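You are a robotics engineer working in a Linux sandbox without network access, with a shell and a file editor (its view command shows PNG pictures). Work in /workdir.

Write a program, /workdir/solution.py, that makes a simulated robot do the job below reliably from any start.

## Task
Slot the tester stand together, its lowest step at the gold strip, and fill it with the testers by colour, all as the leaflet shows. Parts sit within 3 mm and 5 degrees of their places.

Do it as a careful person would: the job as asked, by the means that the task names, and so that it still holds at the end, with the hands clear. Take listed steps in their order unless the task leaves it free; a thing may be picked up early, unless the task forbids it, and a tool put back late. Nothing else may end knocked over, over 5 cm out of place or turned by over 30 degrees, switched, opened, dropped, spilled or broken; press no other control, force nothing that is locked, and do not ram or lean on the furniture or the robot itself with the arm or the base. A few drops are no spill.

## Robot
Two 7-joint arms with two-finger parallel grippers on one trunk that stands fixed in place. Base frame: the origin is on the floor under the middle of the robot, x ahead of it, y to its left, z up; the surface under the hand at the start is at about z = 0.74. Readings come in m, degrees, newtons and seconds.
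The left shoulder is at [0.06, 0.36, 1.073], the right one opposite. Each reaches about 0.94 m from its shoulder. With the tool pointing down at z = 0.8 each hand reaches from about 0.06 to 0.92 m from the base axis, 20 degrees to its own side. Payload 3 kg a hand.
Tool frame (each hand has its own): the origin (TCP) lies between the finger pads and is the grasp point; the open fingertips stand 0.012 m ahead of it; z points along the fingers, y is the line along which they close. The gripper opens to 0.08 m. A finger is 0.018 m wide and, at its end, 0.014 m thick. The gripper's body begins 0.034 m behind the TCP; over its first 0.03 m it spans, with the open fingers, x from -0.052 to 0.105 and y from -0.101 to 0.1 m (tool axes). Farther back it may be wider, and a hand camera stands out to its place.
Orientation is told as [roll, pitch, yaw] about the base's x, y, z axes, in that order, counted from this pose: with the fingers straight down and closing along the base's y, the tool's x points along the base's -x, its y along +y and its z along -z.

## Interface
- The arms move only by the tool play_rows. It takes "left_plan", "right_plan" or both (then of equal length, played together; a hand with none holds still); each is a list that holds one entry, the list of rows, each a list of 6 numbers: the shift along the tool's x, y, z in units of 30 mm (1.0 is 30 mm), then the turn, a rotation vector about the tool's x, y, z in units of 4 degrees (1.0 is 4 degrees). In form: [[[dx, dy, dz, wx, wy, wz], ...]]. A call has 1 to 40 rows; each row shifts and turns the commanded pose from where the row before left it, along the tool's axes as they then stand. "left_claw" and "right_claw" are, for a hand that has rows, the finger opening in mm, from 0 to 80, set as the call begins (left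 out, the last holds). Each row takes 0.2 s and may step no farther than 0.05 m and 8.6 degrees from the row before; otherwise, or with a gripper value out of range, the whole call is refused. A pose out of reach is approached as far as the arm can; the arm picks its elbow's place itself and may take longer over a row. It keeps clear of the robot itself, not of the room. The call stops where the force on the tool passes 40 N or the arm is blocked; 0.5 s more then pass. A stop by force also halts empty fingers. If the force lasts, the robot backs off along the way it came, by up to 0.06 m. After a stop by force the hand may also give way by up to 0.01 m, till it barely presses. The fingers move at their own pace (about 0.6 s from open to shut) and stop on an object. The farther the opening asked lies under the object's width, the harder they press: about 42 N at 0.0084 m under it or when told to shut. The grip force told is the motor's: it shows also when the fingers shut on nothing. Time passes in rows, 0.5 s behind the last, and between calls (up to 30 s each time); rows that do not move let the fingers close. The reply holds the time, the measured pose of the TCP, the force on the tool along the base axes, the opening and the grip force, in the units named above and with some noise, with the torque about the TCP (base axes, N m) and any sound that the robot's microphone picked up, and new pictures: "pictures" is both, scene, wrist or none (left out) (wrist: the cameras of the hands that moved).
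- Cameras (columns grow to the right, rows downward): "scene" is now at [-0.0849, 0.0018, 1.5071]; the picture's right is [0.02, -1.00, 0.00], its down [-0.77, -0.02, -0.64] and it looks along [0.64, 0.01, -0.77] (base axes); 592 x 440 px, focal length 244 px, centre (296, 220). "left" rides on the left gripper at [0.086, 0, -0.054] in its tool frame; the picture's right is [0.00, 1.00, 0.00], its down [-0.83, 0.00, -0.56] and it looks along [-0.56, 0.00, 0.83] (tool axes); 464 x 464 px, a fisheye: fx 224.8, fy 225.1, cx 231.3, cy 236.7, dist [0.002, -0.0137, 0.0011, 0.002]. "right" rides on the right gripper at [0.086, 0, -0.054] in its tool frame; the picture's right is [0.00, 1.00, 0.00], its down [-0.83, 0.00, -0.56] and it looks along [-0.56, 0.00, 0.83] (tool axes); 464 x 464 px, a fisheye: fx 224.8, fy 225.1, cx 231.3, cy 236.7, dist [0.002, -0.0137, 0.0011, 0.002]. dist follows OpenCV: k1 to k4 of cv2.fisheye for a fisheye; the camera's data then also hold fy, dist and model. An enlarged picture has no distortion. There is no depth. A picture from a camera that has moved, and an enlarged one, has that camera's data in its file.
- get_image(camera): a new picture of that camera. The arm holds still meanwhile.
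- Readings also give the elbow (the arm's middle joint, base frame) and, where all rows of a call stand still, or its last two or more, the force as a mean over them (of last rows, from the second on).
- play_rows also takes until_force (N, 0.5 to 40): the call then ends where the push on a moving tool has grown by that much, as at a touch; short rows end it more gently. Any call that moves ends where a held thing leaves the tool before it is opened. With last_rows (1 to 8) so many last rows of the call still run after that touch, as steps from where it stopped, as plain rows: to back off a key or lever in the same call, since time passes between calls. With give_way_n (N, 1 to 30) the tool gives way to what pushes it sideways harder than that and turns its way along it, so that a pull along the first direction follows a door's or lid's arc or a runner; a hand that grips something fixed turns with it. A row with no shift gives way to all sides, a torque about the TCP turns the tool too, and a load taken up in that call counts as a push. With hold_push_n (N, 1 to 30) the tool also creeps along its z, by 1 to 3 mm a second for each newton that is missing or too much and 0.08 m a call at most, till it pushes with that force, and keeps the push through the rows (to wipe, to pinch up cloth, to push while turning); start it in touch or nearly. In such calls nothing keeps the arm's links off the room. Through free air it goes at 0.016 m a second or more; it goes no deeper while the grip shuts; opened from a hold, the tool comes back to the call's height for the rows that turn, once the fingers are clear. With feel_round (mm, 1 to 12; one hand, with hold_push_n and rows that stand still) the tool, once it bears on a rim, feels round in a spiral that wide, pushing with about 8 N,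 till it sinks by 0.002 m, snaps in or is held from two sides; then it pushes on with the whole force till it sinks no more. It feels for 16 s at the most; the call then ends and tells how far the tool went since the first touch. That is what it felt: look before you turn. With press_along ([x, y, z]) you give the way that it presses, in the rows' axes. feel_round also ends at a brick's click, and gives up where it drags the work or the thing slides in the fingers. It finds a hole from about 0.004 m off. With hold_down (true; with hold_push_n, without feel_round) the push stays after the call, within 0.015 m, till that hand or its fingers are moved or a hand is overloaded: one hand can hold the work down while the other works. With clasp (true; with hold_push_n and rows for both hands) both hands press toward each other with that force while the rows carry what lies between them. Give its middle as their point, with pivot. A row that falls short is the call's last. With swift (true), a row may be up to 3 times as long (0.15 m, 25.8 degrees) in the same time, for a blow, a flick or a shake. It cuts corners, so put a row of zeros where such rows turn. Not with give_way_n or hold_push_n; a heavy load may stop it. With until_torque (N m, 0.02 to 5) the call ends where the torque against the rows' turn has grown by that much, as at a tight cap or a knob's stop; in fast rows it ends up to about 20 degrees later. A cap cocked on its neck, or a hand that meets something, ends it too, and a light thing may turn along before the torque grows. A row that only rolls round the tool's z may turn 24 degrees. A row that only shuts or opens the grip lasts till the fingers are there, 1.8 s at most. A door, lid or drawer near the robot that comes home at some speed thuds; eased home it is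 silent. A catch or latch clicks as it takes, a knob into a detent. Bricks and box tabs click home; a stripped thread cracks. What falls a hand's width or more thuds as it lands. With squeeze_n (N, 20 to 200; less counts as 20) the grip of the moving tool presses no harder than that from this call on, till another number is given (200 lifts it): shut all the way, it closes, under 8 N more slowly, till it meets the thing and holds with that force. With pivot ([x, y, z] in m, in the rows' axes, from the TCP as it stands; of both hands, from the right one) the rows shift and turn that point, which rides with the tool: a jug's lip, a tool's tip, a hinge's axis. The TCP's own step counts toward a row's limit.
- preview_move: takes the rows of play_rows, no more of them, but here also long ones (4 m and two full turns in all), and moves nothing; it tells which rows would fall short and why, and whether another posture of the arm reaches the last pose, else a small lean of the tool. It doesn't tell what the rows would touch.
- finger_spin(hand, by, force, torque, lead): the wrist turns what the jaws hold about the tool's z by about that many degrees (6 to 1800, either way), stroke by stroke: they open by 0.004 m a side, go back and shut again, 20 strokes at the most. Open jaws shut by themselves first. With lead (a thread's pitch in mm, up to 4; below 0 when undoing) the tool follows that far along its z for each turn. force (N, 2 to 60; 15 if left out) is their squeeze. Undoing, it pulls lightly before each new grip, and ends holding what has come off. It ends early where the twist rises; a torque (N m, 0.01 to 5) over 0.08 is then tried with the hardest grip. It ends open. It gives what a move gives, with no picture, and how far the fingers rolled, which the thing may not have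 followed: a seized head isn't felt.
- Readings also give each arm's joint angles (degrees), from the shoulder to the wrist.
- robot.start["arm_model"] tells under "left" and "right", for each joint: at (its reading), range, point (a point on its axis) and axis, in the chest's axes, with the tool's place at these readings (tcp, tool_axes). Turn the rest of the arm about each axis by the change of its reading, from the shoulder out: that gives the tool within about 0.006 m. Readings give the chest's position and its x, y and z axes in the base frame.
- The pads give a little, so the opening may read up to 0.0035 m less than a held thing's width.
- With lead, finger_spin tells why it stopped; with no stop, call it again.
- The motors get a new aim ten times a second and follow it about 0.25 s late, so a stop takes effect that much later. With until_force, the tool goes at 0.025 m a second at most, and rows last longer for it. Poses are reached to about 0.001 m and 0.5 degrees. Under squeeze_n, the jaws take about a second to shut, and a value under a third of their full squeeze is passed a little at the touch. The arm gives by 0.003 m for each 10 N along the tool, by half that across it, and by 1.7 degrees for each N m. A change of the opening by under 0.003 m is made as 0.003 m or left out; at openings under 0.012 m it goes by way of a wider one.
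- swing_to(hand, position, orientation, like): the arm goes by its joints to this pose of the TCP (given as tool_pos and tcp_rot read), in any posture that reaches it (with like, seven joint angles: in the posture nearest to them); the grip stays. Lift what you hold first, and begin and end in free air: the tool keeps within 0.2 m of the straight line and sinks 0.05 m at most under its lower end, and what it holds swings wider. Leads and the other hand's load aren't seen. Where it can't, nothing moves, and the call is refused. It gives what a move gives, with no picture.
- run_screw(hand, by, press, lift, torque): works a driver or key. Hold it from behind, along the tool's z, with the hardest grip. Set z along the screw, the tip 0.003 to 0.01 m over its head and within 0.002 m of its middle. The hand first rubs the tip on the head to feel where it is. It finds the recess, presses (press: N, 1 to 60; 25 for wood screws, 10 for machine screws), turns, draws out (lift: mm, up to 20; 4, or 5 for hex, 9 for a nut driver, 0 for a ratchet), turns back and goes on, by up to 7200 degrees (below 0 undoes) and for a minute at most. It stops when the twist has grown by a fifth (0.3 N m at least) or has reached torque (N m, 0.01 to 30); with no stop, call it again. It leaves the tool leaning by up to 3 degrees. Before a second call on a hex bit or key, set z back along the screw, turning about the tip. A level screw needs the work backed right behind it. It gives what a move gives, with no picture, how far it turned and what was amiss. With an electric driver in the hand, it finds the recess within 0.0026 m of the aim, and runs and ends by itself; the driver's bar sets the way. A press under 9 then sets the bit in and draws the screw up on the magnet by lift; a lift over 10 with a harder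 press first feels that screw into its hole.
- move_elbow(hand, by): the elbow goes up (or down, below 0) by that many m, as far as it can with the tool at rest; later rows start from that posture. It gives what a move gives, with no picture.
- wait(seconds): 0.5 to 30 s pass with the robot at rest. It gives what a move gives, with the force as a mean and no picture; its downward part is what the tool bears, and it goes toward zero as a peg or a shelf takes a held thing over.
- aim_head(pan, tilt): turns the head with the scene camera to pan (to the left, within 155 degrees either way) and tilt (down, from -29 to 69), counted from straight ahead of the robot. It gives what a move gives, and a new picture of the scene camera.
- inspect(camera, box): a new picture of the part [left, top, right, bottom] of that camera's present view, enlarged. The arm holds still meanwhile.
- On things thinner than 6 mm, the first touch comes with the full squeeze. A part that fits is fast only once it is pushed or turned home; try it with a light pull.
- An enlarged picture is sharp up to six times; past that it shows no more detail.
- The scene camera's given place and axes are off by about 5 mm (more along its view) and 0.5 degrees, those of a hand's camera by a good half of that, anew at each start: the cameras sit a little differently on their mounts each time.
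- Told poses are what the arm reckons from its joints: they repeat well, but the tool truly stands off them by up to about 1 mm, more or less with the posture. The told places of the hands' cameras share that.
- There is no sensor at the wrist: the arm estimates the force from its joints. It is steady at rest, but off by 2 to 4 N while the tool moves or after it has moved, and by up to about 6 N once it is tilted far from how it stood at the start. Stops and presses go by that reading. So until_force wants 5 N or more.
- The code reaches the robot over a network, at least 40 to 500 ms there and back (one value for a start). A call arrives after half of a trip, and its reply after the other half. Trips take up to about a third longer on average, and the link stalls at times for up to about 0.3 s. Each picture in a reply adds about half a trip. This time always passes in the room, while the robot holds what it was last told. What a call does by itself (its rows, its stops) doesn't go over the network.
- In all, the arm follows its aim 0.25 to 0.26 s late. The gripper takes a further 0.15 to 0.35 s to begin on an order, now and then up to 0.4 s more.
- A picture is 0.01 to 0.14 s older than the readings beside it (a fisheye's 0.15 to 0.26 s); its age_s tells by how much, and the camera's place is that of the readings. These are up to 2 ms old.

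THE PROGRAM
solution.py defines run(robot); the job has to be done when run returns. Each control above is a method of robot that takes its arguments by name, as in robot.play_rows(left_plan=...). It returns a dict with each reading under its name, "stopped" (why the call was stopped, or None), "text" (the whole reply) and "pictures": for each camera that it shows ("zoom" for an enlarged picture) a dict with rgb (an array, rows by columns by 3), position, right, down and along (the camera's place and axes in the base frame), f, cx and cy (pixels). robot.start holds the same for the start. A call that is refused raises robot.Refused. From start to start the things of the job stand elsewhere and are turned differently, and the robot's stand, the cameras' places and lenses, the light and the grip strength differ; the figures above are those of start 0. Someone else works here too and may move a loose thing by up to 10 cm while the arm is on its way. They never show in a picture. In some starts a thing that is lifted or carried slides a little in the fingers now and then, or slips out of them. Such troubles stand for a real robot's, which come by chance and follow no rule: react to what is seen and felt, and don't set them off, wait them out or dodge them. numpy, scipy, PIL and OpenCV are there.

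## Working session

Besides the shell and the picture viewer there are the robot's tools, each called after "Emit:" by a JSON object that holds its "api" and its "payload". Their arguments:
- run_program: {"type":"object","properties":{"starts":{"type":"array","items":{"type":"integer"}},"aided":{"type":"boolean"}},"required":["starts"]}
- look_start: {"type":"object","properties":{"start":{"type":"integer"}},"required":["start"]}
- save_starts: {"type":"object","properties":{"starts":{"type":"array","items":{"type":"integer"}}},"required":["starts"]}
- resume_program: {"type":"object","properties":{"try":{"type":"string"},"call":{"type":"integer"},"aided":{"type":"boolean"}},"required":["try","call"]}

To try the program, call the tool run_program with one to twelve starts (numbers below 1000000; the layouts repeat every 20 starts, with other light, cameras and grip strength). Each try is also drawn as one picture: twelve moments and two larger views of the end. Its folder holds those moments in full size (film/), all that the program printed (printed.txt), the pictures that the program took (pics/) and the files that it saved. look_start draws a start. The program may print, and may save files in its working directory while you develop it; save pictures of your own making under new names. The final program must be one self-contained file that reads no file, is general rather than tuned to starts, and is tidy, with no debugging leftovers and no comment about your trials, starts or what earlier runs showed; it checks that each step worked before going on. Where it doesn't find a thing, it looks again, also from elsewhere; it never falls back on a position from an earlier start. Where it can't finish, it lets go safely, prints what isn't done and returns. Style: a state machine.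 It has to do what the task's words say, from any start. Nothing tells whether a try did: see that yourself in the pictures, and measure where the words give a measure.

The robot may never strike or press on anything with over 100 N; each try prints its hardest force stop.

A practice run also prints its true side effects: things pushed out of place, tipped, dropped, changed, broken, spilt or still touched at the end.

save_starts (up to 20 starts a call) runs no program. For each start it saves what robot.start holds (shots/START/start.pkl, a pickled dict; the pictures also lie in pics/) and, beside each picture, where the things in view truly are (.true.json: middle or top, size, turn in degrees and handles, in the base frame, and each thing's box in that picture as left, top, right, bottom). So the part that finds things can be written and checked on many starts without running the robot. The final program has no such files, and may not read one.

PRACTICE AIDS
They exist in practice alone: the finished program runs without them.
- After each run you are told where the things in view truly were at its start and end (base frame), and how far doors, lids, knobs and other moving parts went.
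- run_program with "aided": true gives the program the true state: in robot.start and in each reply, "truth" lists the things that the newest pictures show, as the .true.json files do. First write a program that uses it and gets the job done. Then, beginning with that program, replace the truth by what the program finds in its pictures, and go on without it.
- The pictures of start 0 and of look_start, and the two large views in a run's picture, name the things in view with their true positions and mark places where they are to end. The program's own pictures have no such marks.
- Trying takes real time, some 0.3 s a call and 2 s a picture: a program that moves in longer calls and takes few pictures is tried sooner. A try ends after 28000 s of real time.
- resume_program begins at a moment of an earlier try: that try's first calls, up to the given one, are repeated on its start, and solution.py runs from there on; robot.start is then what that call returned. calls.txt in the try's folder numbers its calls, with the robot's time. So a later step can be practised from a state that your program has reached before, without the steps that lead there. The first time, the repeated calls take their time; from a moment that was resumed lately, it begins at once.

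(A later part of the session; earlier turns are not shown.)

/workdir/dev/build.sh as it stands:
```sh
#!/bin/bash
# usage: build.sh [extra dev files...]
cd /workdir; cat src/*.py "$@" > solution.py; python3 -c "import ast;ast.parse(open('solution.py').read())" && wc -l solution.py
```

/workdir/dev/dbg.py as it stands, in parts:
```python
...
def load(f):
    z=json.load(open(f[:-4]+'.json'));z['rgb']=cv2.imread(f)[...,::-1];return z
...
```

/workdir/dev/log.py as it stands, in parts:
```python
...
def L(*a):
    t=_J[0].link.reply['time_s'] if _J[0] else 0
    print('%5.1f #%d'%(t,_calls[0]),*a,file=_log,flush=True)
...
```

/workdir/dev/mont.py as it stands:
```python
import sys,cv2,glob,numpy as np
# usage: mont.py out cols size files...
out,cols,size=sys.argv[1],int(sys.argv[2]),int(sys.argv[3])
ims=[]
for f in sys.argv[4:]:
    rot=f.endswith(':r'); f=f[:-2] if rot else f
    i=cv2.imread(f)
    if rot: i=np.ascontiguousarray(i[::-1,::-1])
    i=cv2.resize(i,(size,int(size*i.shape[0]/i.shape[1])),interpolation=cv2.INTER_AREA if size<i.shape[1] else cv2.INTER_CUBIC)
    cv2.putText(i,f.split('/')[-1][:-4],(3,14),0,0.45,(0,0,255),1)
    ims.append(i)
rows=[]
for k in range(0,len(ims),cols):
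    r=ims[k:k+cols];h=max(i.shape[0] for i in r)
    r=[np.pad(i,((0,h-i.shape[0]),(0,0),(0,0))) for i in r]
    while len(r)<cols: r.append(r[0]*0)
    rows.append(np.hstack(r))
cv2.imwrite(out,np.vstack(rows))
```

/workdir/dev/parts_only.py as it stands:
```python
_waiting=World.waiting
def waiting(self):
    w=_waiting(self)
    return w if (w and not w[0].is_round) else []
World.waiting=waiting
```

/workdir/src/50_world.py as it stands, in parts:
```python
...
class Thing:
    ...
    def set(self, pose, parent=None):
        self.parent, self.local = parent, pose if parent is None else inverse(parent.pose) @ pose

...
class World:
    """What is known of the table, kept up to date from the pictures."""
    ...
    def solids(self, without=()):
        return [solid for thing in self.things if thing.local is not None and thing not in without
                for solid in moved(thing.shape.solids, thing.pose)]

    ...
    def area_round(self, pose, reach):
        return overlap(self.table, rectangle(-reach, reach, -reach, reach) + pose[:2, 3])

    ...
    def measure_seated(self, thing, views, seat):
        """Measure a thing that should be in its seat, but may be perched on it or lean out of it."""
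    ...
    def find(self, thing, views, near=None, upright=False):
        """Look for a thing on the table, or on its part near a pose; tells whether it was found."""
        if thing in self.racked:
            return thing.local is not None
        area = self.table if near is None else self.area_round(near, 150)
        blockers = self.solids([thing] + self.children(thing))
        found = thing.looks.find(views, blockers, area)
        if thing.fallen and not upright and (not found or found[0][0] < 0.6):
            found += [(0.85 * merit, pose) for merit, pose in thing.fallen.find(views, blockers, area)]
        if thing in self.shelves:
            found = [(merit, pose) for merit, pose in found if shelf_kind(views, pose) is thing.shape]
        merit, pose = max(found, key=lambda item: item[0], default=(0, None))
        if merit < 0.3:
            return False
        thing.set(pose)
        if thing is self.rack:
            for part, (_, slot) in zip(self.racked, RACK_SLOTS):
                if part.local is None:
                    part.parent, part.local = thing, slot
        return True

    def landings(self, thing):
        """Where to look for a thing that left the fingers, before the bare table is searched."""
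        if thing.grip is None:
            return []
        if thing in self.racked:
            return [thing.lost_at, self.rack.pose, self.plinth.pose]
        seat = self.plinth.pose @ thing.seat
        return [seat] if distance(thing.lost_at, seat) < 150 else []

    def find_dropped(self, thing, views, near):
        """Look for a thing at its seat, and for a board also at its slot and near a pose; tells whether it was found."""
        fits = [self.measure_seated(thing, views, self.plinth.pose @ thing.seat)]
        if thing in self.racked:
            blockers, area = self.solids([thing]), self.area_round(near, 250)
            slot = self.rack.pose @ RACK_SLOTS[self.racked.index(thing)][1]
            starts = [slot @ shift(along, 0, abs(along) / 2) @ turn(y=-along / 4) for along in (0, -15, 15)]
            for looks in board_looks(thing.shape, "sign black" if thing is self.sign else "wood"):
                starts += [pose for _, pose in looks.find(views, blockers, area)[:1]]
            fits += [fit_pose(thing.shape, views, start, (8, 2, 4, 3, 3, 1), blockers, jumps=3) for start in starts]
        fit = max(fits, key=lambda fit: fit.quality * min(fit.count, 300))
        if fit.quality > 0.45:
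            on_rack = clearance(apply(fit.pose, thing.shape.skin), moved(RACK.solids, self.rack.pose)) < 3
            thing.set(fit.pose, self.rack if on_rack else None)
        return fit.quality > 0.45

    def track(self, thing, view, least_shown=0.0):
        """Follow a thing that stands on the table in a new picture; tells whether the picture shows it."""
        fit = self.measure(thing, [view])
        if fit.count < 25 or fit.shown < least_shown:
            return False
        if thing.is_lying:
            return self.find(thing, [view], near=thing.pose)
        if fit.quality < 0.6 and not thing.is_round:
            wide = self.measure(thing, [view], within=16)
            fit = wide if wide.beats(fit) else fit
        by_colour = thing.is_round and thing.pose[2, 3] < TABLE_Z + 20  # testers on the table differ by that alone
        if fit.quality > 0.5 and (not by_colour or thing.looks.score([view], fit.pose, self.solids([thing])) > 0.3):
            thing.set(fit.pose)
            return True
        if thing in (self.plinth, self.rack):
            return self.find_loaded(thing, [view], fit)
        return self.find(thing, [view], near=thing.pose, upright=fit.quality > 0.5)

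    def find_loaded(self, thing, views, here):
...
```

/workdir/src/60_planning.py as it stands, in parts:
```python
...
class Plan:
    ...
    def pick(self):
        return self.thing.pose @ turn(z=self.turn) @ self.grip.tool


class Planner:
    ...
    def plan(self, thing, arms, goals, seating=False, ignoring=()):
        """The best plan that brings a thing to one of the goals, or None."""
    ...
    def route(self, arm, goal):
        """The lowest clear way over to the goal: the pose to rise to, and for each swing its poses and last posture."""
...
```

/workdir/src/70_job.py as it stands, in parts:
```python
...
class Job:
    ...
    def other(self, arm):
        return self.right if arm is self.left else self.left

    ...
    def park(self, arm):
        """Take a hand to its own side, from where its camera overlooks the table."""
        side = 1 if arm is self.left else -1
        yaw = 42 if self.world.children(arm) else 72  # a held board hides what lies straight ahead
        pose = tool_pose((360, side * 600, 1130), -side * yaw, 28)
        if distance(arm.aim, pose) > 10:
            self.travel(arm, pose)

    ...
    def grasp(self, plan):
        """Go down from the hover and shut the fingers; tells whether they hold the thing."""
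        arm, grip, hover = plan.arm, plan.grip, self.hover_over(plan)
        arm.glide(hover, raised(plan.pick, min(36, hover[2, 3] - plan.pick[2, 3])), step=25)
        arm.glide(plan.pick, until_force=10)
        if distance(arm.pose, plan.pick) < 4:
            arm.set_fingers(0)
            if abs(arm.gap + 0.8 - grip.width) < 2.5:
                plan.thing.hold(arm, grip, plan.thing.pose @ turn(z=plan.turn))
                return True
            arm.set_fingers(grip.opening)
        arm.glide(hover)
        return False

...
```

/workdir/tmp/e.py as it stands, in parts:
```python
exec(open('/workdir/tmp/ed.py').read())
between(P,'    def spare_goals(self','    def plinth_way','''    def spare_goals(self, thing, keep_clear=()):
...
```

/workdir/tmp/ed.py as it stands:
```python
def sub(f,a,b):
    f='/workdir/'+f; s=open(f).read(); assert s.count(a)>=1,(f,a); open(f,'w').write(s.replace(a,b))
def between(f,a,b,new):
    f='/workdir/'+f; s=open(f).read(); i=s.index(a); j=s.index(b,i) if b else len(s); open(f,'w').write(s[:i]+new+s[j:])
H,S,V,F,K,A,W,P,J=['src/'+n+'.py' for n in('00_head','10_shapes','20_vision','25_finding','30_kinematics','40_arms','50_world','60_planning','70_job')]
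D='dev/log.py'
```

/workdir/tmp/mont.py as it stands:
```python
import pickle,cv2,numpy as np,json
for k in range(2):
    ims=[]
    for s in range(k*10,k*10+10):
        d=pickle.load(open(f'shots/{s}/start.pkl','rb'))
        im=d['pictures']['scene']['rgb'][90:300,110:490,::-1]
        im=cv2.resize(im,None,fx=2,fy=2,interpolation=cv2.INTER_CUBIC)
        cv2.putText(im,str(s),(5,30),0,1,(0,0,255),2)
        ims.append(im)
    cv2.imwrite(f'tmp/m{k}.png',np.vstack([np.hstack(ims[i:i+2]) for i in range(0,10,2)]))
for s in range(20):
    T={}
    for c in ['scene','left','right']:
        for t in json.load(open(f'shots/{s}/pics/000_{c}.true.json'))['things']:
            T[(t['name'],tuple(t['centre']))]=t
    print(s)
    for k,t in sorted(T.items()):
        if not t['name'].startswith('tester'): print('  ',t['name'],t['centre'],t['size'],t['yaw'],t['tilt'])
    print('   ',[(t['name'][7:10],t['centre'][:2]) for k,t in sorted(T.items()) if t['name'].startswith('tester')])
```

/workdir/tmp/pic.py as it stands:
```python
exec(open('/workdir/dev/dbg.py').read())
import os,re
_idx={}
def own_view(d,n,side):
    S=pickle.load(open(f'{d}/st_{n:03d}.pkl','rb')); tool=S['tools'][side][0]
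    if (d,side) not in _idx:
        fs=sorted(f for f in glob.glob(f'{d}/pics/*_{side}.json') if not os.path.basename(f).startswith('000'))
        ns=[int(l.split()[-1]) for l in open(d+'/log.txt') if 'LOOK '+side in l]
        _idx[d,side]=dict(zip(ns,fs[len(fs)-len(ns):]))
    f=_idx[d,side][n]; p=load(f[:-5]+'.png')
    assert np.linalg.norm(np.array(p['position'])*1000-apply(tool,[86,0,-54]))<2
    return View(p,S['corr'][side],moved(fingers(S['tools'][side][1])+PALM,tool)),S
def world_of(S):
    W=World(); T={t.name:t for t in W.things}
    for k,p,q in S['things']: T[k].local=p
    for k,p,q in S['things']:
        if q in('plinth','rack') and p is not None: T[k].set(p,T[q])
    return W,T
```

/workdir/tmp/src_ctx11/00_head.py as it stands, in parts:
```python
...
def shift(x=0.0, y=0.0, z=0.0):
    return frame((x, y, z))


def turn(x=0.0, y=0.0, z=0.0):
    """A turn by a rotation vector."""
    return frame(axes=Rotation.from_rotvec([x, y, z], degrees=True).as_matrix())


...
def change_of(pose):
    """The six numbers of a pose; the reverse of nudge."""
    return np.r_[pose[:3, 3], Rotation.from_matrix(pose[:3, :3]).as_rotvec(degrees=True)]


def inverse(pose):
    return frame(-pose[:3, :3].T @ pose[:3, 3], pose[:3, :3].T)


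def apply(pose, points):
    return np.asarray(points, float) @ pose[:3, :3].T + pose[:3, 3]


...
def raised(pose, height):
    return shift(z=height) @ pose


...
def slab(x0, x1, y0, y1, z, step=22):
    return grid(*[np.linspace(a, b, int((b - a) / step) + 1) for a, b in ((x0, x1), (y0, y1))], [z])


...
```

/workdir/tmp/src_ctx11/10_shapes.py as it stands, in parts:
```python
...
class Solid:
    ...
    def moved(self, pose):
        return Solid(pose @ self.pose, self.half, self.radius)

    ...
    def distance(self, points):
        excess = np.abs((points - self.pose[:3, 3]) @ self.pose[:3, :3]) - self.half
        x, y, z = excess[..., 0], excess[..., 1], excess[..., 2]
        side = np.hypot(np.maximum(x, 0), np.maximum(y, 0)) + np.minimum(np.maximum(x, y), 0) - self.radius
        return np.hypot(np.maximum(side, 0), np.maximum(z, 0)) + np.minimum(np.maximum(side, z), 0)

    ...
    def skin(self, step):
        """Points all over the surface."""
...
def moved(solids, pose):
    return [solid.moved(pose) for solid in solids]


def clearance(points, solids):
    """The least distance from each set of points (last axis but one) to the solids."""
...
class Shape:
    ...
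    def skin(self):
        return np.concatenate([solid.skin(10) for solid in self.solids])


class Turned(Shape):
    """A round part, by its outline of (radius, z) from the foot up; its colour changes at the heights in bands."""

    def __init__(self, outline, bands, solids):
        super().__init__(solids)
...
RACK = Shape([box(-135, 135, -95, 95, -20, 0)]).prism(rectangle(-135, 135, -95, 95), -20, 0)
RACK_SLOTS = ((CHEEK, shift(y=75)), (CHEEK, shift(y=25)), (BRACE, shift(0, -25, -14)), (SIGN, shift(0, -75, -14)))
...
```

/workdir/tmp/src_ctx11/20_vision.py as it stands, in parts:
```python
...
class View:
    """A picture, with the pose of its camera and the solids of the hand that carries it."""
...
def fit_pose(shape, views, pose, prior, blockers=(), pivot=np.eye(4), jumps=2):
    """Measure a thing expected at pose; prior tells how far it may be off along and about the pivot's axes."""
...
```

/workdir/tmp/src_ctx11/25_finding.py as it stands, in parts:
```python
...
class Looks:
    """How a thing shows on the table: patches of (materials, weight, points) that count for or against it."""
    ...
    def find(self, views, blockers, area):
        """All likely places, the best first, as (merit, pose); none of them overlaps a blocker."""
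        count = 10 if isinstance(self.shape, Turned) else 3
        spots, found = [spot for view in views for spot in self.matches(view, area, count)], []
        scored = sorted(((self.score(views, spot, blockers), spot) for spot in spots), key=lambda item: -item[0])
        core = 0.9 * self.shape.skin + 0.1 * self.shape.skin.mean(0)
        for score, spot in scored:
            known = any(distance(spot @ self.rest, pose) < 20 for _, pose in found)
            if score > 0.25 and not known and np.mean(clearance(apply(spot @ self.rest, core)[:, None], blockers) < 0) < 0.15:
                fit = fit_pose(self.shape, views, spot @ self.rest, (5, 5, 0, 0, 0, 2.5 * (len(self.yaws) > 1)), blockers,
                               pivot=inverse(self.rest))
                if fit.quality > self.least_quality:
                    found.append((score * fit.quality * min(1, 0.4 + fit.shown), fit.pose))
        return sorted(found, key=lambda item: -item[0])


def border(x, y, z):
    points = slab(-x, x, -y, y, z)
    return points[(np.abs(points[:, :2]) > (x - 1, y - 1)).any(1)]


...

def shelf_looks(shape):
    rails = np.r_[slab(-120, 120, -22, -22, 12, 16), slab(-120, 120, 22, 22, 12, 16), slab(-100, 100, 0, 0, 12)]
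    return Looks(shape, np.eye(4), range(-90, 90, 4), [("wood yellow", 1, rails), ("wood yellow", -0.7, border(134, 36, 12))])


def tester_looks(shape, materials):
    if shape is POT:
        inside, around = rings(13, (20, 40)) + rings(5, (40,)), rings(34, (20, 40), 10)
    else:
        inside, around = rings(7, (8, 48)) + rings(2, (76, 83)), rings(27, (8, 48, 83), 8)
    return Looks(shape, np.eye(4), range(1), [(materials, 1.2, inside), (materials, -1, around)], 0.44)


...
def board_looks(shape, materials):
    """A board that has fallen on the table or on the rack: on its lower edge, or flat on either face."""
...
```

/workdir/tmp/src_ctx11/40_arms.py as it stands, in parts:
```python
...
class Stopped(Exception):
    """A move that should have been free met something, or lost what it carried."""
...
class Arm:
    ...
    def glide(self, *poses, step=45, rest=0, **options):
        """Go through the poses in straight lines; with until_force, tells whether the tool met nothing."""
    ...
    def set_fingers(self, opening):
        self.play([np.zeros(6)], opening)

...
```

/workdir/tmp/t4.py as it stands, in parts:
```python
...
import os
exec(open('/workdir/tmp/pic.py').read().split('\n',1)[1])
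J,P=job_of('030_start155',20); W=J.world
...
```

View /workdir/tmp/m.png

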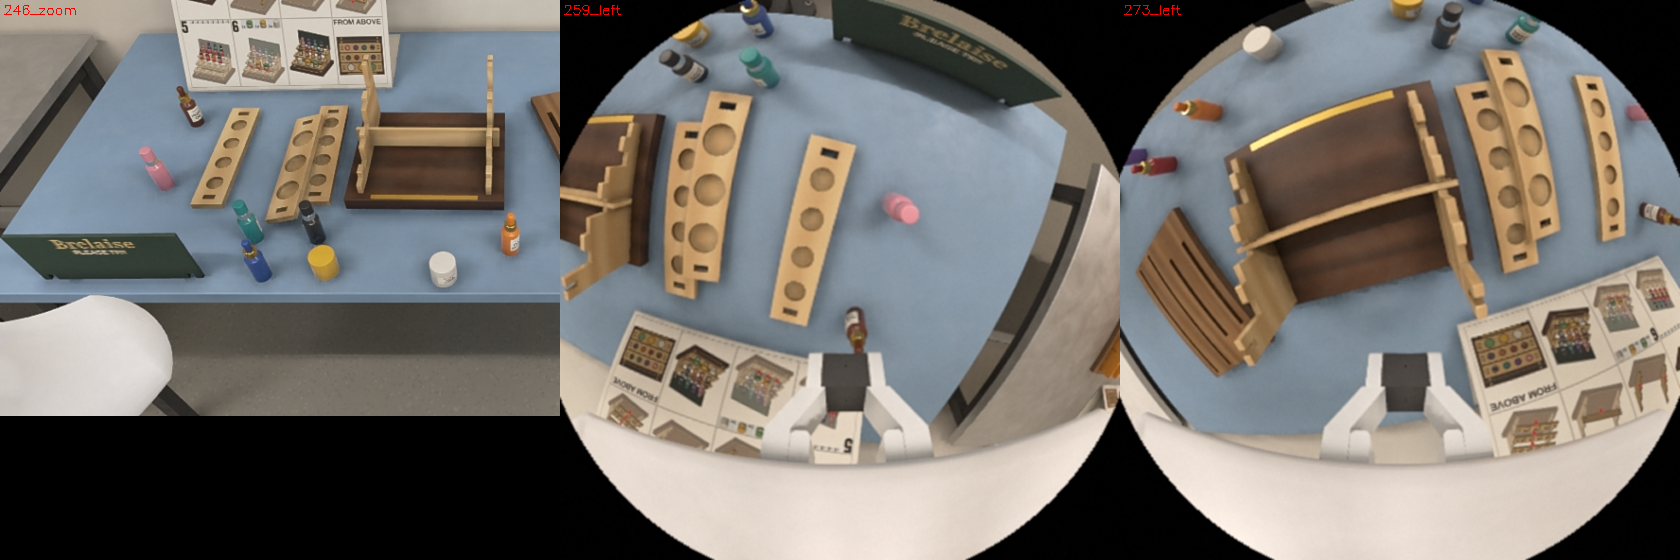

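```bash
cd /workdir && cp -r src tmp/src_ctx12a && cat dev/log.py | head -150; cat dev/dbg.py
```

```text
# ===================== DEV LOGGING (not part of the final program) =====================
import time as _time, pickle as _pickle, traceback as _tb
_log=open('log.txt','w'); _J=[None]; _n=[0]; _fits=[]; _calls=[0]
np.set_printoptions(precision=1,suppress=True,linewidth=200)
def L(*a):
    t=_J[0].link.reply['time_s'] if _J[0] else 0
    print('%5.1f #%d'%(t,_calls[0]),*a,file=_log,flush=True)
def _six(p): return np.r_[p[:3,3],yaw_of(p)]
_NAMES={id(v):k for k,v in list(globals().items()) if isinstance(v,Shape)}
_fit_pose=fit_pose
def fit_pose(shape,views,pose,prior,blockers=(),pivot=np.eye(4),jumps=2):
    f=_fit_pose(shape,views,pose,prior,blockers,pivot,jumps)
    if hasattr(views[0],'tag'):
      L('      fit',_NAMES.get(id(shape),'group%d'%len(shape.solids)),'pr',prior[0],'d',change_of(inverse(pose@pivot)@f.pose@pivot),'q %.2f'%f.quality,f.count,'%.1f'%f.shown)
      for v in views:
        if not hasattr(v,'ov'): v.ov=cv2.resize((v.rgb[...,::-1]*255).astype(np.uint8),None,fx=2,fy=2,interpolation=cv2.INTER_CUBIC)
        P,_=shape.edges(apply(inverse(f.pose),v.eye)); P=apply(f.pose,P); ok=np.ones(len(P),bool)
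        for s in list(blockers)+v.hand: ok&=~s.hides(v.eye,P+unit(v.eye-P),-0.2)
        for u in (v.pixels(P[ok])+0.5)*2-0.5:
            if 0<=u[0]<v.ov.shape[1]-1 and 0<=u[1]<v.ov.shape[0]-1: v.ov[int(u[1]+.5),int(u[0]+.5)]=(0,255,0) if f.quality>0.5 else (0,0,255)
        _dirty[v.tag]=v
    return f
_dirty={}
def _flush():
    for k,v in _dirty.items(): cv2.imwrite('ov_%03d.jpg'%k,v.ov,[1,88])
    _dirty.clear()
_look=Arm.look
def look(self,*a,**k):
    v=_look(self,*a,**k); v.tag=_calls[0]; L('   LOOK',self.side,v.tag); _snap(v); return v
Arm.look=look
def _snap(v):
    J=_J[0]; W=J.world
    st={'things':[(t.name,None if t.local is None else t.pose,getattr(t.parent,'name',getattr(t.parent,'side',None))) for t in W.things],
        'corr':{a.side:a.camera_correction for a in J.arms},'scene':J.scene_correction,'tools':{a.side:(a.pose,a.gap,a.joints) for a in J.arms},
        'truth':J.link.reply.get('truth')}
    _pickle.dump(st,open('st_%03d.pkl'%_calls[0],'wb'))
_call=Link.call
def call(self,control,**a):
    _flush(); _calls[0]+=1
    try: r=_call(self,control,**a)
    except Exception as e: L('   REFUSED',control,e); raise
    side=a.get('hand') or ('left' if 'left_plan' in a else 'right')
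    if control not in('aim_head','wait'):
        opt={k:v for k,v in a.items() if k in('until_force','hold_push_n','feel_round','left_claw','right_claw')}
        extra=[l for l in r['text'].split('\n') if not l.startswith(('time_s','left_','right_','chest','head pan','stopped in')) and l.strip() and 'joints allow' not in l]
        L('   ',control[:5],side[0],len(a.get(side+'_plan',[[]])[0]),opt or '',np.array(r[side+'_tool_pos'])*1000,np.array(r[side+'_tcp_rot']),'F',np.array(r[side+'_contact_force']),'gap %.1f'%(r[side+'_finger_gap']*1000),('STOP '+r['stopped'].split('; the commanded')[0].split('): ')[-1][:90]) if r['stopped'] else '',' | '.join(extra)[:200])
    return r
Link.call=call
_close=Link.close_up
def close_up(self,camera,*a):
    _calls[0]+=1; v=_close(self,camera,*a)
    if len(a)>2: v.tag=_calls[0]; L('   SIDE',camera,v.tag,'f %.0f'%v.focal[0])
    return v
Link.close_up=close_up
_find=World.find
def find(self,thing,views,near=None,**k):
    r=_find(self,thing,views,near,**k)
    if thing.looks is not None: L('   find',thing.name,r,_six(thing.pose) if r else '','LYING' if r and thing.is_lying else '','near' if near is not None else '')
    return r
World.find=find
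_fb=World.find_dropped
def find_dropped(self,b,*a):
    r=_fb(self,b,*a); L('   DROPPED',b.name,r,change_of(b.pose) if r else ''); return r
World.find_dropped=find_dropped
_slide=Job.slide_in
def slide_in(self,plan,goal):
    home=goal@inverse(plan.thing.local); _miss[0]=-1
    r=_slide(self,plan,goal); L('   SLIDE',plan.thing.name,plan.arm.side[0],r<=HOME_WITHIN,'end-home',plan.arm.pose[:3,3]-home[:3,3],'miss %.1f'%_miss[0],'fails',plan.thing.failures); return r
_miss=[0]; _tmiss=Thing.height_over
def miss(self,a,b): _miss[0]=_tmiss(self,a,b); return _miss[0]
Thing.height_over=miss
_seated=World.measure_seated
def measure_seated(self,thing,views,seat):
    r=_seated(self,thing,views,seat); L('   SEATED',thing.name,'q %.2f'%r.quality,'h %.1f'%_tmiss(thing,r.pose,seat)); return r
World.measure_seated=measure_seated
_hold=World.measure_hold
def measure_hold(self,thing,view,*a):
    g=thing.grasped; r=_hold(self,thing,view,*a)
    if thing.local is not None and thing.grasped is not g: L('   SLID',thing.name,change_of(thing.grasped@inverse(g)))
    if not r: L('   HOLD False',thing.name)
    return r
World.measure_hold=measure_hold
Job.slide_in=slide_in
def _pname(p): return getattr(p,'name',getattr(p,'side',None))
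def _save(J):
    st={'things':{t.name:(t.local,_pname(t.parent),t.failures) for t in J.world.things},'corr':[a.camera_correction for a in J.arms],
        'aim':[a.aim for a in J.arms],'scene':J.scene_correction,'table':J.world.table,'workplace':J.workplace,'calls':_calls[0],
        'lost':{t.name:(t.lost_at,next((i for i,g in enumerate(t.grips) if g is t.grip),None)) for t in J.world.things},
        'start':{k:J.link.robot.start[k] for k in('arm_model','chest position','chest axes')}}
    _pickle.dump(st,open('job_%03d.pkl'%_calls[0],'wb'))
def _restore(robot,st):
    robot.start.update(st['start']); robot.start['pictures']=robot.aim_head(pan=0,tilt=50)['pictures']; st['table']=st['table'].reshape(-1,2); J=Job(robot); P={_pname(x):x for x in J.world.things+J.arms}; P[None]=None
    for n,(l,p,f) in st['things'].items(): P[n].local,P[n].parent,P[n].grasped,P[n].grip=l,P[p],l,(P[n].grips or [None])[0]
    for n,(l,g) in st.get('lost',{}).items(): P[n].lost_at,P[n].grip=l,None if g is None else P[n].grips[g]
    for a,c,m in zip(J.arms,st['corr'],st['aim']): a.camera_correction,a.aim=c,m
    J.scene_correction,J.world.table,J.workplace=st['scene'],st['table'],st['workplace']; _calls[0]=st['calls']
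    J.survey=J.choose; J.surveyed=True
    return J
def _wrap(name):
    f=getattr(Job,name)
    def g(self,*a,**k):
        p=self.plan; t=_time.process_time()
        L('STATE',name,*((p.thing.name,p.arm.side,'turn',p.turn,'grip',[i for i,x in enumerate(p.thing.grips) if x is p.grip],'seating',p.seating) if p and name in('take','put') else [getattr(x,'name','') for x in a[:1]]))
        if name=='choose': _save(self)
        r=f(self,*a,**k); _flush()
        if name=='survey': L('workplace',None if self.workplace is None else _six(self.workplace))
        return r
    setattr(Job,name,g)
_fc=fit_camera
def fit_camera(*a):
    c,f=_fc(*a); L('   camera',change_of(c),_six(f.pose),'q %.2f'%f.quality); return c,f
for _s in ('recover','set_aside','look_for','report','survey','choose','take','put','check','hand_over','finish','failed','search','draw_plinth','review','relocate','lost','lay_down'):
    if hasattr(Job,_s): _wrap(_s)
def run(robot):
    _J[0]=_restore(robot,_pickle.loads(RESUME)) if 'RESUME' in globals() else Job(robot)
    if 'dev_setup' in globals(): dev_setup(_J[0])
    try: _J[0].run()
    except BaseException: L(_tb.format_exc()); raise
    finally: _flush()
import sys,glob,json,pickle
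exec(''.join(open(f).read() for f in sorted(glob.glob('/workdir/src/*.py'))))
def load(f):
    z=json.load(open(f[:-4]+'.json'));z['rgb']=cv2.imread(f)[...,::-1];return z
def overlay(view,items,scale=2,blockers=(),im=None):
    if im is None: im=cv2.resize((view.rgb[...,::-1]*255).astype(np.uint8),None,fx=scale,fy=scale,interpolation=cv2.INTER_CUBIC)
    for shape,pose,col in items:
        P,_=shape.edges(apply(inverse(pose),view.eye)); P=apply(pose,P)
        ok=np.ones(len(P),bool)
        for s in list(blockers)+view.hand: ok&=~s.hides(view.eye,P+unit(view.eye-P),-0.2)
        for u in (view.pixels(P[ok])+0.5)*scale-0.5:
            if 0<=u[0]<im.shape[1]-1 and 0<=u[1]<im.shape[0]-1: im[int(u[1]+.5),int(u[0]+.5)]=col
    return im
def tpose(t,dz):
    return shift(*(np.array(t['centre'])*1000+[0,0,dz]))@turn(z=t['yaw'])
def truth(s):
    T=json.load(open(f'/workdir/shots/{s%20}/pics/000_scene.true.json'))['things']
    N=['plinth','cheek1','cheek2','brace','sign','white','yellow','green','pshelf','brown','red','orange','blue','bshelf','pink','purple']
    dz={'plinth':13,'cheek1':-60.5,'cheek2':-60.5,'brace':-20,'sign':-55,'pshelf':-6,'bshelf':-6}
    out={n:tpose(t,dz.get(n,0)) for n,t in zip(N,T)}
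    for n in out:
        if n not in dz: out[n][2,3]=740
    return out
```

```bash
cd /workdir && sed -n 259,272p runs/036_start215/log.txt | cut -c1-190; sed -n 493,507p runs/036_start215/log.txt | cut -c1-190; ls runs/036_start215/film
```

```text
199.6 #110 STATE lay_down
201.1 #111     play_ l 2  [ 403.5 -336.5  850.7] [ -0.9  -1.  -26.7] F [ 0.9 -0.1 -0.2] gap 38.7  
203.8 #112     swing l 0  [ 669.4  254.1 1065.1] [-11.6  -5.1 -32.6] F [ 0.6  0.6 -0.1] gap 38.7  
206.4 #113     swing l 0  [ 359.8  600.  1130.3] [  0.2 -27.9 -42.1] F [-0.3  1.6 -0.1] gap 38.7  
208.6 #114     swing r 0  [ 515.  -600.6  906.1] [  0.  -19.9  -0.2] F [-0.1  0.8 -1.6] gap 5.7  
209.7 #115     play_ r 2  [ 515.1 -600.3  905.8] [  0.  -19.9  -0.1] F [-0.2  0.3 -2. ] gap 5.7  
209.7 #115    LOOK right 115
209.7 #115       fit SIGN pr 1.2 d [-1.   0.2  0.3  0.   0.3  0. ] q 1.00 66 0.3
211.0 #116     play_ r 3  [ 513.9 -600.7  872.2] [  0.  -20.3  -0.1] F [-0.5  1.9 -2.9] gap 5.7  
213.9 #117     play_ r 2 {'until_force': 9} [ 514.  -600.5  829.9] [  0.  -20.4  -0.1] F [ 0.8  0.9 -2.8] gap 5.7 STOP the force on the tool changed by as much as was asked 
215.6 #118     play_ r 1 {'right_claw': 14.0} [ 514.  -600.5  829.9] [  0.  -20.4   0. ] F [ 0.8  0.9 -3. ] gap 13.8  
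216.9 #119     play_ r 3  [ 514.2 -600.   884.2] [  0.  -20.3   0. ] F [-1.8  2.  -2. ] gap 13.8  
216.9 #119 STATE choose
216.9 #119 STATE hand_over
366.7 #207 STATE take header sign right turn 0 grip [0] seating False
369.9 #208     swing l 0  [ 557.1  369.2 1033.1] [ -9.1  -8.5 -76.1] F [0.1 1.7 1.8] gap 34.5  
372.5 #209     swing l 0  [ 360.3  599.1 1130.2] [ -0.1 -27.9 -72. ] F [-0.6  0.9 -0.1] gap 34.5  
375.1 #210     swing r 0  [ 514.6 -599.4  880.3] [ -0.1 -19.9   0. ] F [ 0.3 -0.6 -0.9] gap 13.5  
376.8 #211     play_ r 3 {'right_claw': 24.0} [ 515.  -599.7  879.8] [ -0.1 -19.9   0.1] F [ 0.3 -1.  -0.7] gap 23.5  
376.8 #211    LOOK right 211
376.8 #211       fit group1 pr 5.0 d [13.5 -0.   0.   0.   0.  -1.8] q 0.10 94 0.5
376.8 #211       fit group1 pr 16 d [ 26.2 -21.9   0.   -0.    0.   -9.3] q 0.36 97 0.8
378.0 #212     play_ r 2  [ 515.3 -599.7  865.7] [ -0.1 -19.9   0.1] F [-1.4 -1.  -0.4] gap 23.5  
380.1 #213     play_ r 1 {'until_force': 10} [ 514.9 -599.5  829.5] [ -0.1 -19.9   0.1] F [0.2 1.1 0.4] gap 23.5  
381.3 #214     play_ r 1 {'right_claw': 0.0} [ 514.8 -599.5  829.4] [ -0.1 -19.9   0.1] F [0.1 1.2 0.3] gap 0.0  
382.6 #215     play_ r 1 {'right_claw': 24.0} [ 514.8 -599.5  829.4] [ -0.1 -19.9   0.1] F [0.1 1.3 0.3] gap 24.0  
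383.6 #216     play_ r 2  [ 515.  -599.6  879.4] [  0.  -19.8   0.1] F [ 0.1  0.  -0.2] gap 24.0  
383.6 #216 STATE failed header sign
383.6 #216 STATE choose
00_0s.png
01_22s.png
02_61s.png
03_81s.png
04_104s.png
05_124s.png
06_161s.png
07_201s.png
08_255s.png
09_315s.png
10_411s.png
11_492s.png
```

```bash
cd /workdir && python3 dev/mont.py tmp/m.png 3 560 runs/036_start215/film/08_255s.png runs/036_start215/film/09_315s.png runs/036_start215/ov_211.jpg; sed -n 272,300p runs/036_start215/log.txt | cut -c1-170
```

```text
216.9 #119 STATE hand_over
219.5 #120     swing r 0  [ 359.9 -599.8 1129.9] [ -0.2 -27.9  72.2] F [ 1.9  1.  -1.3] gap 13.8  
219.5 #121    REFUSED swing_to it found no way there; nothing moved
225.8 #122     play_ l 27  [ 403.6   24.1 1023.4] [ 90.1  -0.1 -30.6] F [ 1.2  1.6 -1.6] gap 38.7  
227.0 #123     play_ l 3  [403.1  23.2 980.4] [ 90.2   0.  -29.6] F [-0.2  0.1 -1.2] gap 38.7  
227.0 #123    LOOK left 123
228.1 #124     play_ r 2  [ 359.9 -599.8 1130. ] [ -0.1 -27.9  72.1] F [ 1.3  2.3 -3. ] gap 13.8  
228.1 #124    LOOK right 124
228.1 #125    SIDE right 125 f 854
228.1 #125       fit group17 pr 3 d [-0.5  2.   0.1 -0.1 -0.  -0.1] q 0.75 993 0.9
228.1 #125       fit BRACE pr 1.2 d [-1.5  0.1 -2.1 -0.1  1.4  0.5] q 0.81 215 0.9
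228.1 #125       fit BRACE pr 5 d [-1.3  4.4  2.4 -0.4 -1.2 -0.5] q 0.57 215 0.9
228.1 #125       fit BRACE pr 5 d [-1.  -0.1  2.8 -0.   0.2 -0. ] q 0.19 209 0.9
228.1 #125       fit BRACE pr 10 d [-0.9  2.1 11.3 -0.  -3.8 -1.1] q 0.48 220 0.9
228.1 #125       fit BRACE pr 0 d [-0.   0.  -0.  -0.  -0.   0.6] q 0.82 107 0.6
232.2 #126     swing r 0  [ 515.3  -24.5 1091.1] [ -0.2  -0.4 151.8] F [-0.7 -0.2 -1.1] gap 13.8  
233.6 #127     play_ r 4 {'right_claw': 24.0} [ 514.5  -24.7 1031.2] [ -0.3  -0.4 151.7] F [-0.6  1.4 -0.1] gap 23.8  
233.6 #127    LOOK right 127
233.6 #127       fit BRACE pr 2 d [ 0.3 -1.  -0.3  0.  -0.1 -0.2] q 0.70 122 0.8
234.8 #128     play_ r 2  [ 514.6  -25.7 1024.9] [ -0.3  -0.4 151.7] F [-0.7  2.2 -0.4] gap 23.8  
236.9 #129     play_ r 1 {'until_force': 10} [514.8 -25.6 989.2] [ -0.3  -0.4 151.7] F [-0.1  3.2  0.1] gap 23.8  
238.2 #130     play_ r 1 {'right_claw': 0.0} [514.9 -25.6 989.3] [ -0.5  -0.4 151.7] F [-0.1  3.   0.1] gap 5.5  
239.2 #131     play_ l 1 {'left_claw': 64.0} [403.3  23.1 980.3] [ 90.    0.  -29.7] F [-0.9  0.  -1.2] gap 63.8  
240.4 #132     play_ l 3  [353.  -63.5 979.7] [ 89.9   0.  -29.6] F [ 0.2  0.8 -2.1] gap 63.8  
242.0 #133     play_ l 3  [ 354.6  -63.5 1100. ] [ 89.8   0.1 -29.6] F [-0.3  0.8 -1.1] gap 63.8  
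248.3 #134     swing l 0  [ 420.2  179.9 1099.8] [ -0.2 -27.7 -71.8] F [-0.3  0.7  0.6] gap 63.8  
250.2 #135     swing l 0  [ 359.6  601.1 1130.1] [ -0.1 -28.  -72. ] F [0.3 0.7 0.4] gap 63.8  
250.2 #135 STATE choose
250.2 #135 STATE put cross brace right turn 0 grip [0] seating True
```

View /workdir/tmp/m.png

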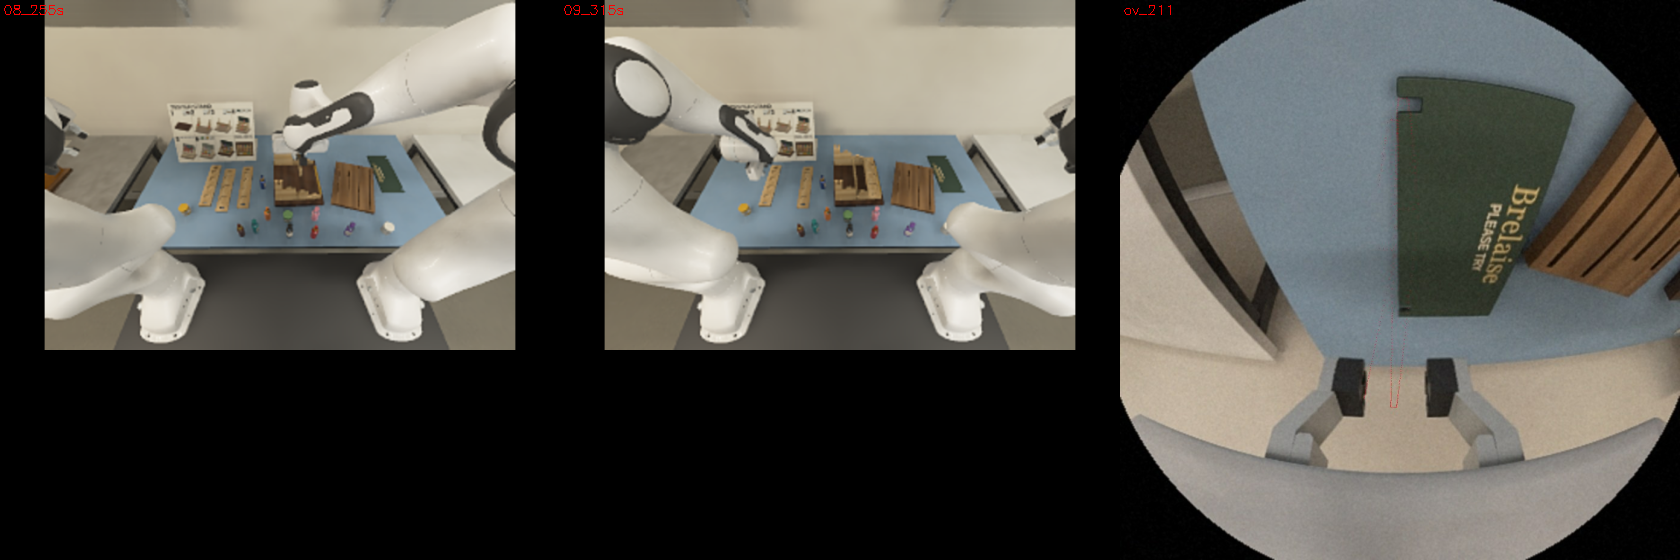

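```bash
cd /workdir && for s in 208 207; do grep -n -A8 "STATE take header sign" runs/036_start$s/log.txt | grep "fit\|STATE" | cut -c1-150; done; grep -h -A8 "STATE take cross brace.*False" runs/03[56]_start*/log.txt | grep "fit gr\|STATE" | cut -c1-150
cat > tmp/t2.py <<'EOF'
exec(open('/workdir/tmp/pic.py').read())
import time
np.set_printoptions(precision=1,suppress=True,linewidth=200)
d='/workdir/runs/036_start201'
v1,S=own_view(d,223,'left'); v2,S=own_view(d,235,'left')
W,T=world_of(S); W.table=pickle.load(open(d+'/job_206.pkl','rb'))['table'].reshape(-1,2)
z=load(d+'/pics/246_zoom.png'); v3=View(z,S['scene'])
near=pickle.load(open(d+'/job_206.pkl','rb'))['lost']['pot shelf'][0]; print(change_of(near))
thing=T['pot shelf']; views=[v1,v2,v3]; blockers=W.solids([thing]); area=W.area_round(near,150)
def looks_at(shape,level):
    rails = np.r_[slab(-120, 120, -22, -22, 12, 16), slab(-120, 120, 22, 22, 12, 16), slab(-100, 100, 0, 0, 12)]
    up=(0,0,level)
    return Looks(shape, shift(z=level), range(-90, 90, 4), [("wood yellow", 1, rails+up), ("wood yellow", -0.7, border(134, 36, 12)+up)])
for level in (0,10,30,55,85,115):
    t=time.time()
    for m,p in looks_at(thing.shape,level).find(views,blockers,area)[:3]:
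        f=fit_pose(thing.shape,views,p,(8,8,6,10,3,3),blockers,jumps=3)
        print(level,'%.2f'%m,change_of(p),'->',change_of(f.pose),'%.2f'%f.quality,f.count)
    print('  %.1f s'%(time.time()-t))
EOF
python3 tmp/t2.py
```

```text
193:137.8 #72 STATE take header sign right turn 0 grip [0] seating False
198-143.3 #75       fit group3 pr 5.0 d [ 0.5  0.2  0.   0.  -0.   0.2] q 0.68 599 1.0
199-143.3 #75       fit SPRAY pr 5.0 d [ 1.8  1.1 -0.   0.   0.   0. ] q 0.75 145 0.9
200-143.3 #75       fit SPRAY pr 5.0 d [0. 0. 0. 0. 0. 0.] q 0.00 0 0.0
527:397.5 #210 STATE take header sign left turn 0 grip [0] seating False
532-403.7 #213       fit group1 pr 5.0 d [ 0.3 -2.6 -0.   0.  -0.   0.1] q 0.99 171 0.9
246:181.8 #105 STATE take header sign right turn 0 grip [0] seating False
251-186.8 #108       fit group3 pr 5.0 d [ 0.8 -0.2 -0.  -0.   0.  -0.1] q 0.68 607 1.0
252-186.8 #108       fit SPRAY pr 5.0 d [0. 0. 0. 0. 0. 0.] q 0.00 0 0.0
253-186.8 #108       fit POT pr 5.0 d [0. 0. 0. 0. 0. 0.] q 0.00 0 0.0
174.9 #102 STATE take cross brace left turn 0 grip [4] seating False
188.2 #105       fit group2 pr 5.0 d [ 0.2  0.4  0.  -0.   0.  -0.1] q 0.93 435 1.0
217.4 #112 STATE take cross brace right turn 180 grip [4] seating False
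229.9 #114       fit group2 pr 5.0 d [ 0.7  1.   0.  -0.   0.   0.1] q 0.82 425 0.9
184.1 #103 STATE take cross brace left turn 180 grip [4] seating False
199.1 #106       fit group2 pr 5.0 d [ 0.1  0.8 -0.  -0.   0.  -0.1] q 0.84 424 0.9
261.9 #145 STATE take cross brace right turn 180 grip [3] seating False
272.5 #147       fit group2 pr 5.0 d [ 0.9  0.6  0.  -0.  -0.  -0. ] q 0.83 441 1.0
211.1 #112 STATE take cross brace right turn 180 grip [4] seating False
222.1 #114       fit group2 pr 5.0 d [-0.1 -0.3  0.   0.  -0.  -0.1] q 0.89 402 0.9
179.2 #103 STATE take cross brace left turn 180 grip [4] seating False
192.7 #106       fit group2 pr 5.0 d [ 0.3  1.1 -0.  -0.   0.  -0.1] q 0.85 418 0.9Traceback (most recent call last):
  File "/workdir/tmp/t2.py", line 8, in <module>
    near=pickle.load(open(d+'/job_206.pkl','rb'))['lost']['pot shelf'][0]; print(change_of(near))
                                                                                 ~~~~~~~~~^^^^^^
  File "<string>", line 47, in change_of
TypeError: 'NoneType' object is not subscriptable
```

```bash
cd /workdir && sed -i 's/job_206.pkl/job_235.pkl/g' tmp/t2.py && python3 tmp/t2.py
```

```text
[ 689.3  371.4  908.8    0.5   -0.2 -168.5]
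  0.2 s
10 0.30 [649.9 349.6 750.   -0.   -0.    0.3] -> [649.6 349.5 749.6 -16.   -0.6   0.3] 0.89 1077
  0.5 s
30 0.12 [649.2 471.7 770.   -0.   -0.   -0.1] -> [657.8 465.  777.5  -4.4  -2.8  -2. ] 0.35 985
30 0.12 [670.1 463.8 770.   -0.   -0.   -0.2] -> [669.1 464.5 765.6  -4.4  -3.3  -2.8] 0.37 1010
30 0.12 [676.1 300.6 770.    0.   -0.    1.5] -> [675.8 304.6 771.9  13.4  -0.8   1.7] 0.36 1080
  1.9 s
55 0.09 [659.3 451.5 795.    0.   -0.    0.6] -> [669.7 438.8 793.1  -8.7  -0.5  -0.1] 0.32 1003
55 0.09 [617.5 454.3 795.   -0.   -0.   -1.5] -> [626.9 438.9 793.1  -8.4   0.2   0.2] 0.31 932
55 0.08 [585.3 441.2 795.   -0.   -0.   -0.3] -> [583.  441.8 809.3   1.9   0.6   0.3] 0.32 932
  1.4 s
85 0.07 [588.9 431.3 825.    0.    0.   -0. ] -> [603.6 441.8 809.3   2.2   0.4   0.3] 0.34 958
85 0.07 [590.  282.4 825.    0.   -0.    1.7] -> [594.9 285.2 820.8  14.   -1.6   1.3] 0.27 942
  0.8 s
115 0.08 [549.7 412.  855.   -0.   -0.   -0.6] -> [552.8 410.4 856.3  -3.6   1.1   0.4] 0.33 799
115 0.07 [576.6 411.8 855.   -0.   -0.   -0.6] -> [573.1 404.7 864.9  -4.4  -4.   -3. ] 0.31 855
115 0.07 [612.3 273.9 855.   -0.   -0.    2.2] -> [609.9 276.8 851.    8.2  -2.8   2.6] 0.23 958
  2.0 s
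```

```bash
cd /workdir && cat > tmp/e1.py <<'EOF'
exec(open('/workdir/tmp/ed.py').read())
sub(F,"""        core = 0.9 * self.shape.skin + 0.1 * self.shape.skin.mean(0)
""","")
sub(F,"""not known and np.mean(clearance(apply(spot @ self.rest, core)[:, None], blockers) < 0) < 0.15:""",
"""not known and not self.shape.overlaps(spot @ self.rest, blockers):""")
sub(S,"""        return np.concatenate([solid.skin(10) for solid in self.solids])
""","""        return np.concatenate([solid.skin(10) for solid in self.solids])

    def overlaps(self, pose, solids):
        \"\"\"Whether a good share of the part, at that pose, would lie inside the solids.\"\"\"
        core = 0.9 * self.skin + 0.1 * self.skin.mean(0)
        return np.mean(clearance(apply(pose, core)[:, None], solids) < 0) > 0.15
""")
between(F,"def shelf_looks(shape):","def tester_looks",'''def shelf_looks(shape, level=0):
    """A shelf that lies so high over the table."""
    rails = np.r_[slab(-120, 120, -22, -22, 12, 16), slab(-120, 120, 22, 22, 12, 16), slab(-100, 100, 0, 0, 12)]
    patches = [("wood yellow", weight, points + (0, 0, level)) for weight, points in ((1, rails), (-0.7, border(134, 36, 12)))]
    return Looks(shape, shift(z=level), range(-90, 90, 4), patches)


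''')
between(W,"    def landings(self, thing):","    def track(self",'''    def landings(self, thing):
        """Where to look for a thing that left the fingers, before the bare table is searched."""
        if thing.grip is None:
            return []
        if thing.is_round:
            seat = self.plinth.pose @ thing.seat
            return [seat] if distance(thing.lost_at, seat) < 150 else []
        return [thing.lost_at] + [self.rack.pose, self.plinth.pose] * (thing in self.racked)

    def find_dropped(self, thing, views, near):
        """Look for a thing at its seat, and for a flat part also near a pose; tells whether it was found."""
        blockers, area = self.solids([thing]), self.area_round(near, 250)
        fits = [self.measure_seated(thing, views, self.plinth.pose @ thing.seat)]
        if thing in self.racked:  # back in its slot, standing or lying flat
            slot = self.rack.pose @ RACK_SLOTS[self.racked.index(thing)][1]
            starts = [slot @ shift(along, 0, abs(along) / 2) @ turn(y=-along / 4) for along in (0, -15, 15)]
            for looks in board_looks(thing.shape, "sign black" if thing is self.sign else "wood"):
                starts += [pose for _, pose in looks.find(views, blockers, area)[:1]]
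            fits += [fit_pose(thing.shape, views, start, (8, 2, 4, 3, 3, 1), blockers, jumps=3) for start in starts]
        if thing in self.shelves:  # on the table, or askew on another shelf or on the stand
            starts = [pose for level in (0, 10, 25, 45, 70, 95, 115)
                      for _, pose in shelf_looks(thing.shape, level).find(views, blockers, area)[:2]]
            askew = [fit_pose(thing.shape, views, start, (8, 8, 6, 10, 4, 3), blockers, jumps=3) for start in starts]
            fits += [fit for fit in askew if fit.quality > 0.55 and not thing.shape.overlaps(fit.pose, blockers)]
        fit = max(fits, key=lambda fit: fit.quality * min(fit.count, 300))
        if fit.quality > 0.45:
            on_rack = clearance(apply(fit.pose, thing.shape.skin), moved(RACK.solids, self.rack.pose)) < 3
            thing.set(fit.pose, self.rack if on_rack else None)
        return fit.quality > 0.45

''')
sub(W,"""        if thing.is_lying:
            return self.find(thing, [view], near=thing.pose)
""","""        if thing.is_lying and thing.is_round:
            return self.find(thing, [view], near=thing.pose)
""")
sub(W,"""        return self.find(thing, [view], near=thing.pose, upright=fit.quality > 0.5)
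""","""        if thing in self.racked:
            return fit.quality > 0.4
        return self.find(thing, [view], near=thing.pose, upright=fit.quality > 0.5)
""")
sub(J,"""        arm.glide(hover, raised(plan.pick, min(36, hover[2, 3] - plan.pick[2, 3])), step=25)
""","""        up = np.array([0, 0, 1]) if plan.thing.is_lying else plan.thing.pose[:3, 2]
        arm.glide(hover, shift(*up * min(36, distance(hover, plan.pick))) @ plan.pick, step=25)
""")
EOF
python3 tmp/e1.py; grep -n "def measure(self" -A6 src/50_world.py
```

```text
211:    def measure(self, thing, views, within=5.0):
212-        """Measure a thing that stands on the table, with all that it bears."""
213-        if thing.is_round:
214-            return fit_pose(thing.shape, views, thing.pose, (within, within, 0, 0, 0, 0), self.solids([thing]))
215-        return self.fit_group(self.frame_of(thing), thing, views, (within, within, 0, 0, 0, 1 + within / 5), 2 + (within > 10))
216-
217-    def align(self, view):
```

```bash
cd /workdir && cat > tmp/e1.py <<'EOF'
exec(open('/workdir/tmp/ed.py').read())
sub(W,"""        if thing.is_lying and thing.is_round:
""","""        if thing.is_lying:
""")
EOF
python3 tmp/e1.py
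cat > dev/drop2.py <<'EOF'

# DEV: let each shelf go somewhere on its way to the seat
def dev_setup(J):
    seed=int(abs(J.left.pose[0,3]*100+J.right.pose[1,3]*1000+J.head_eye[0]*1e4))
    rng=np.random.default_rng(seed); W=J.world
    put=J.put; done=[]
    def dropping():
        p=J.plan; t=p.thing
        if t in W.shelves and t not in done:
            done.append(t); arm=p.arm; J.park(J.other(arm))
            goal=raised(W.plinth.pose@p.goal,t.depth+40)@inverse(t.local)
            start,swings=J.planner.route(arm,goal); arm.glide(start)
            way=[start]+[q for poses,_ in swings for q in poses]
            share=float(rng.choice([0.1,0.2,0.3,0.45,0.6,0.8])); k=max(1,int(round(share*(len(way)-1))))
            L('DROP',t.name,share); print('DROP',t.name,share)
            arm.glide(*way[1:k+1])
            try: arm.glide(raised(arm.aim,40),opening=arm.gap+5)
            except Stopped: pass
            arm.aim=arm.pose; arm.set_fingers(0)
            raise Stopped('dev')
        return put()
    J.put=dropping
EOF
cat > dev/shelves_only.py <<'EOF'
_waiting=World.waiting
def waiting(self):
    w=_waiting(self)
    return w if (w and not w[0].is_round and w[0] is not self.sign) else []
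World.waiting=waiting
EOF
cat dev/resume.sh; grep -n " 37[01]\.\| 36[89]\." runs/036_start201/calls.txt | cut -c1-120
```

```text
#!/bin/bash
# usage: resume.sh runs/NNN_startS CALL [extra dev files]  -> builds a solution.py that goes on from that 'choose'
cd /workdir; python3 -c "import sys;print('RESUME=%r'%open('$1/job_%03d.pkl'%$2,'rb').read())" > tmp/resume_state.py; shift; shift; dev/build.sh dev/log.py tmp/resume_state.py "$@"
202:202 368.3 s play_rows
203:203 370.0 s swing_to
204:204 371.7 s wait
```

```bash
cd /workdir && dev/resume.sh runs/036_start201 206 dev/drop2.py dev/parts_only.py
```

```text
2171 solution.py
```

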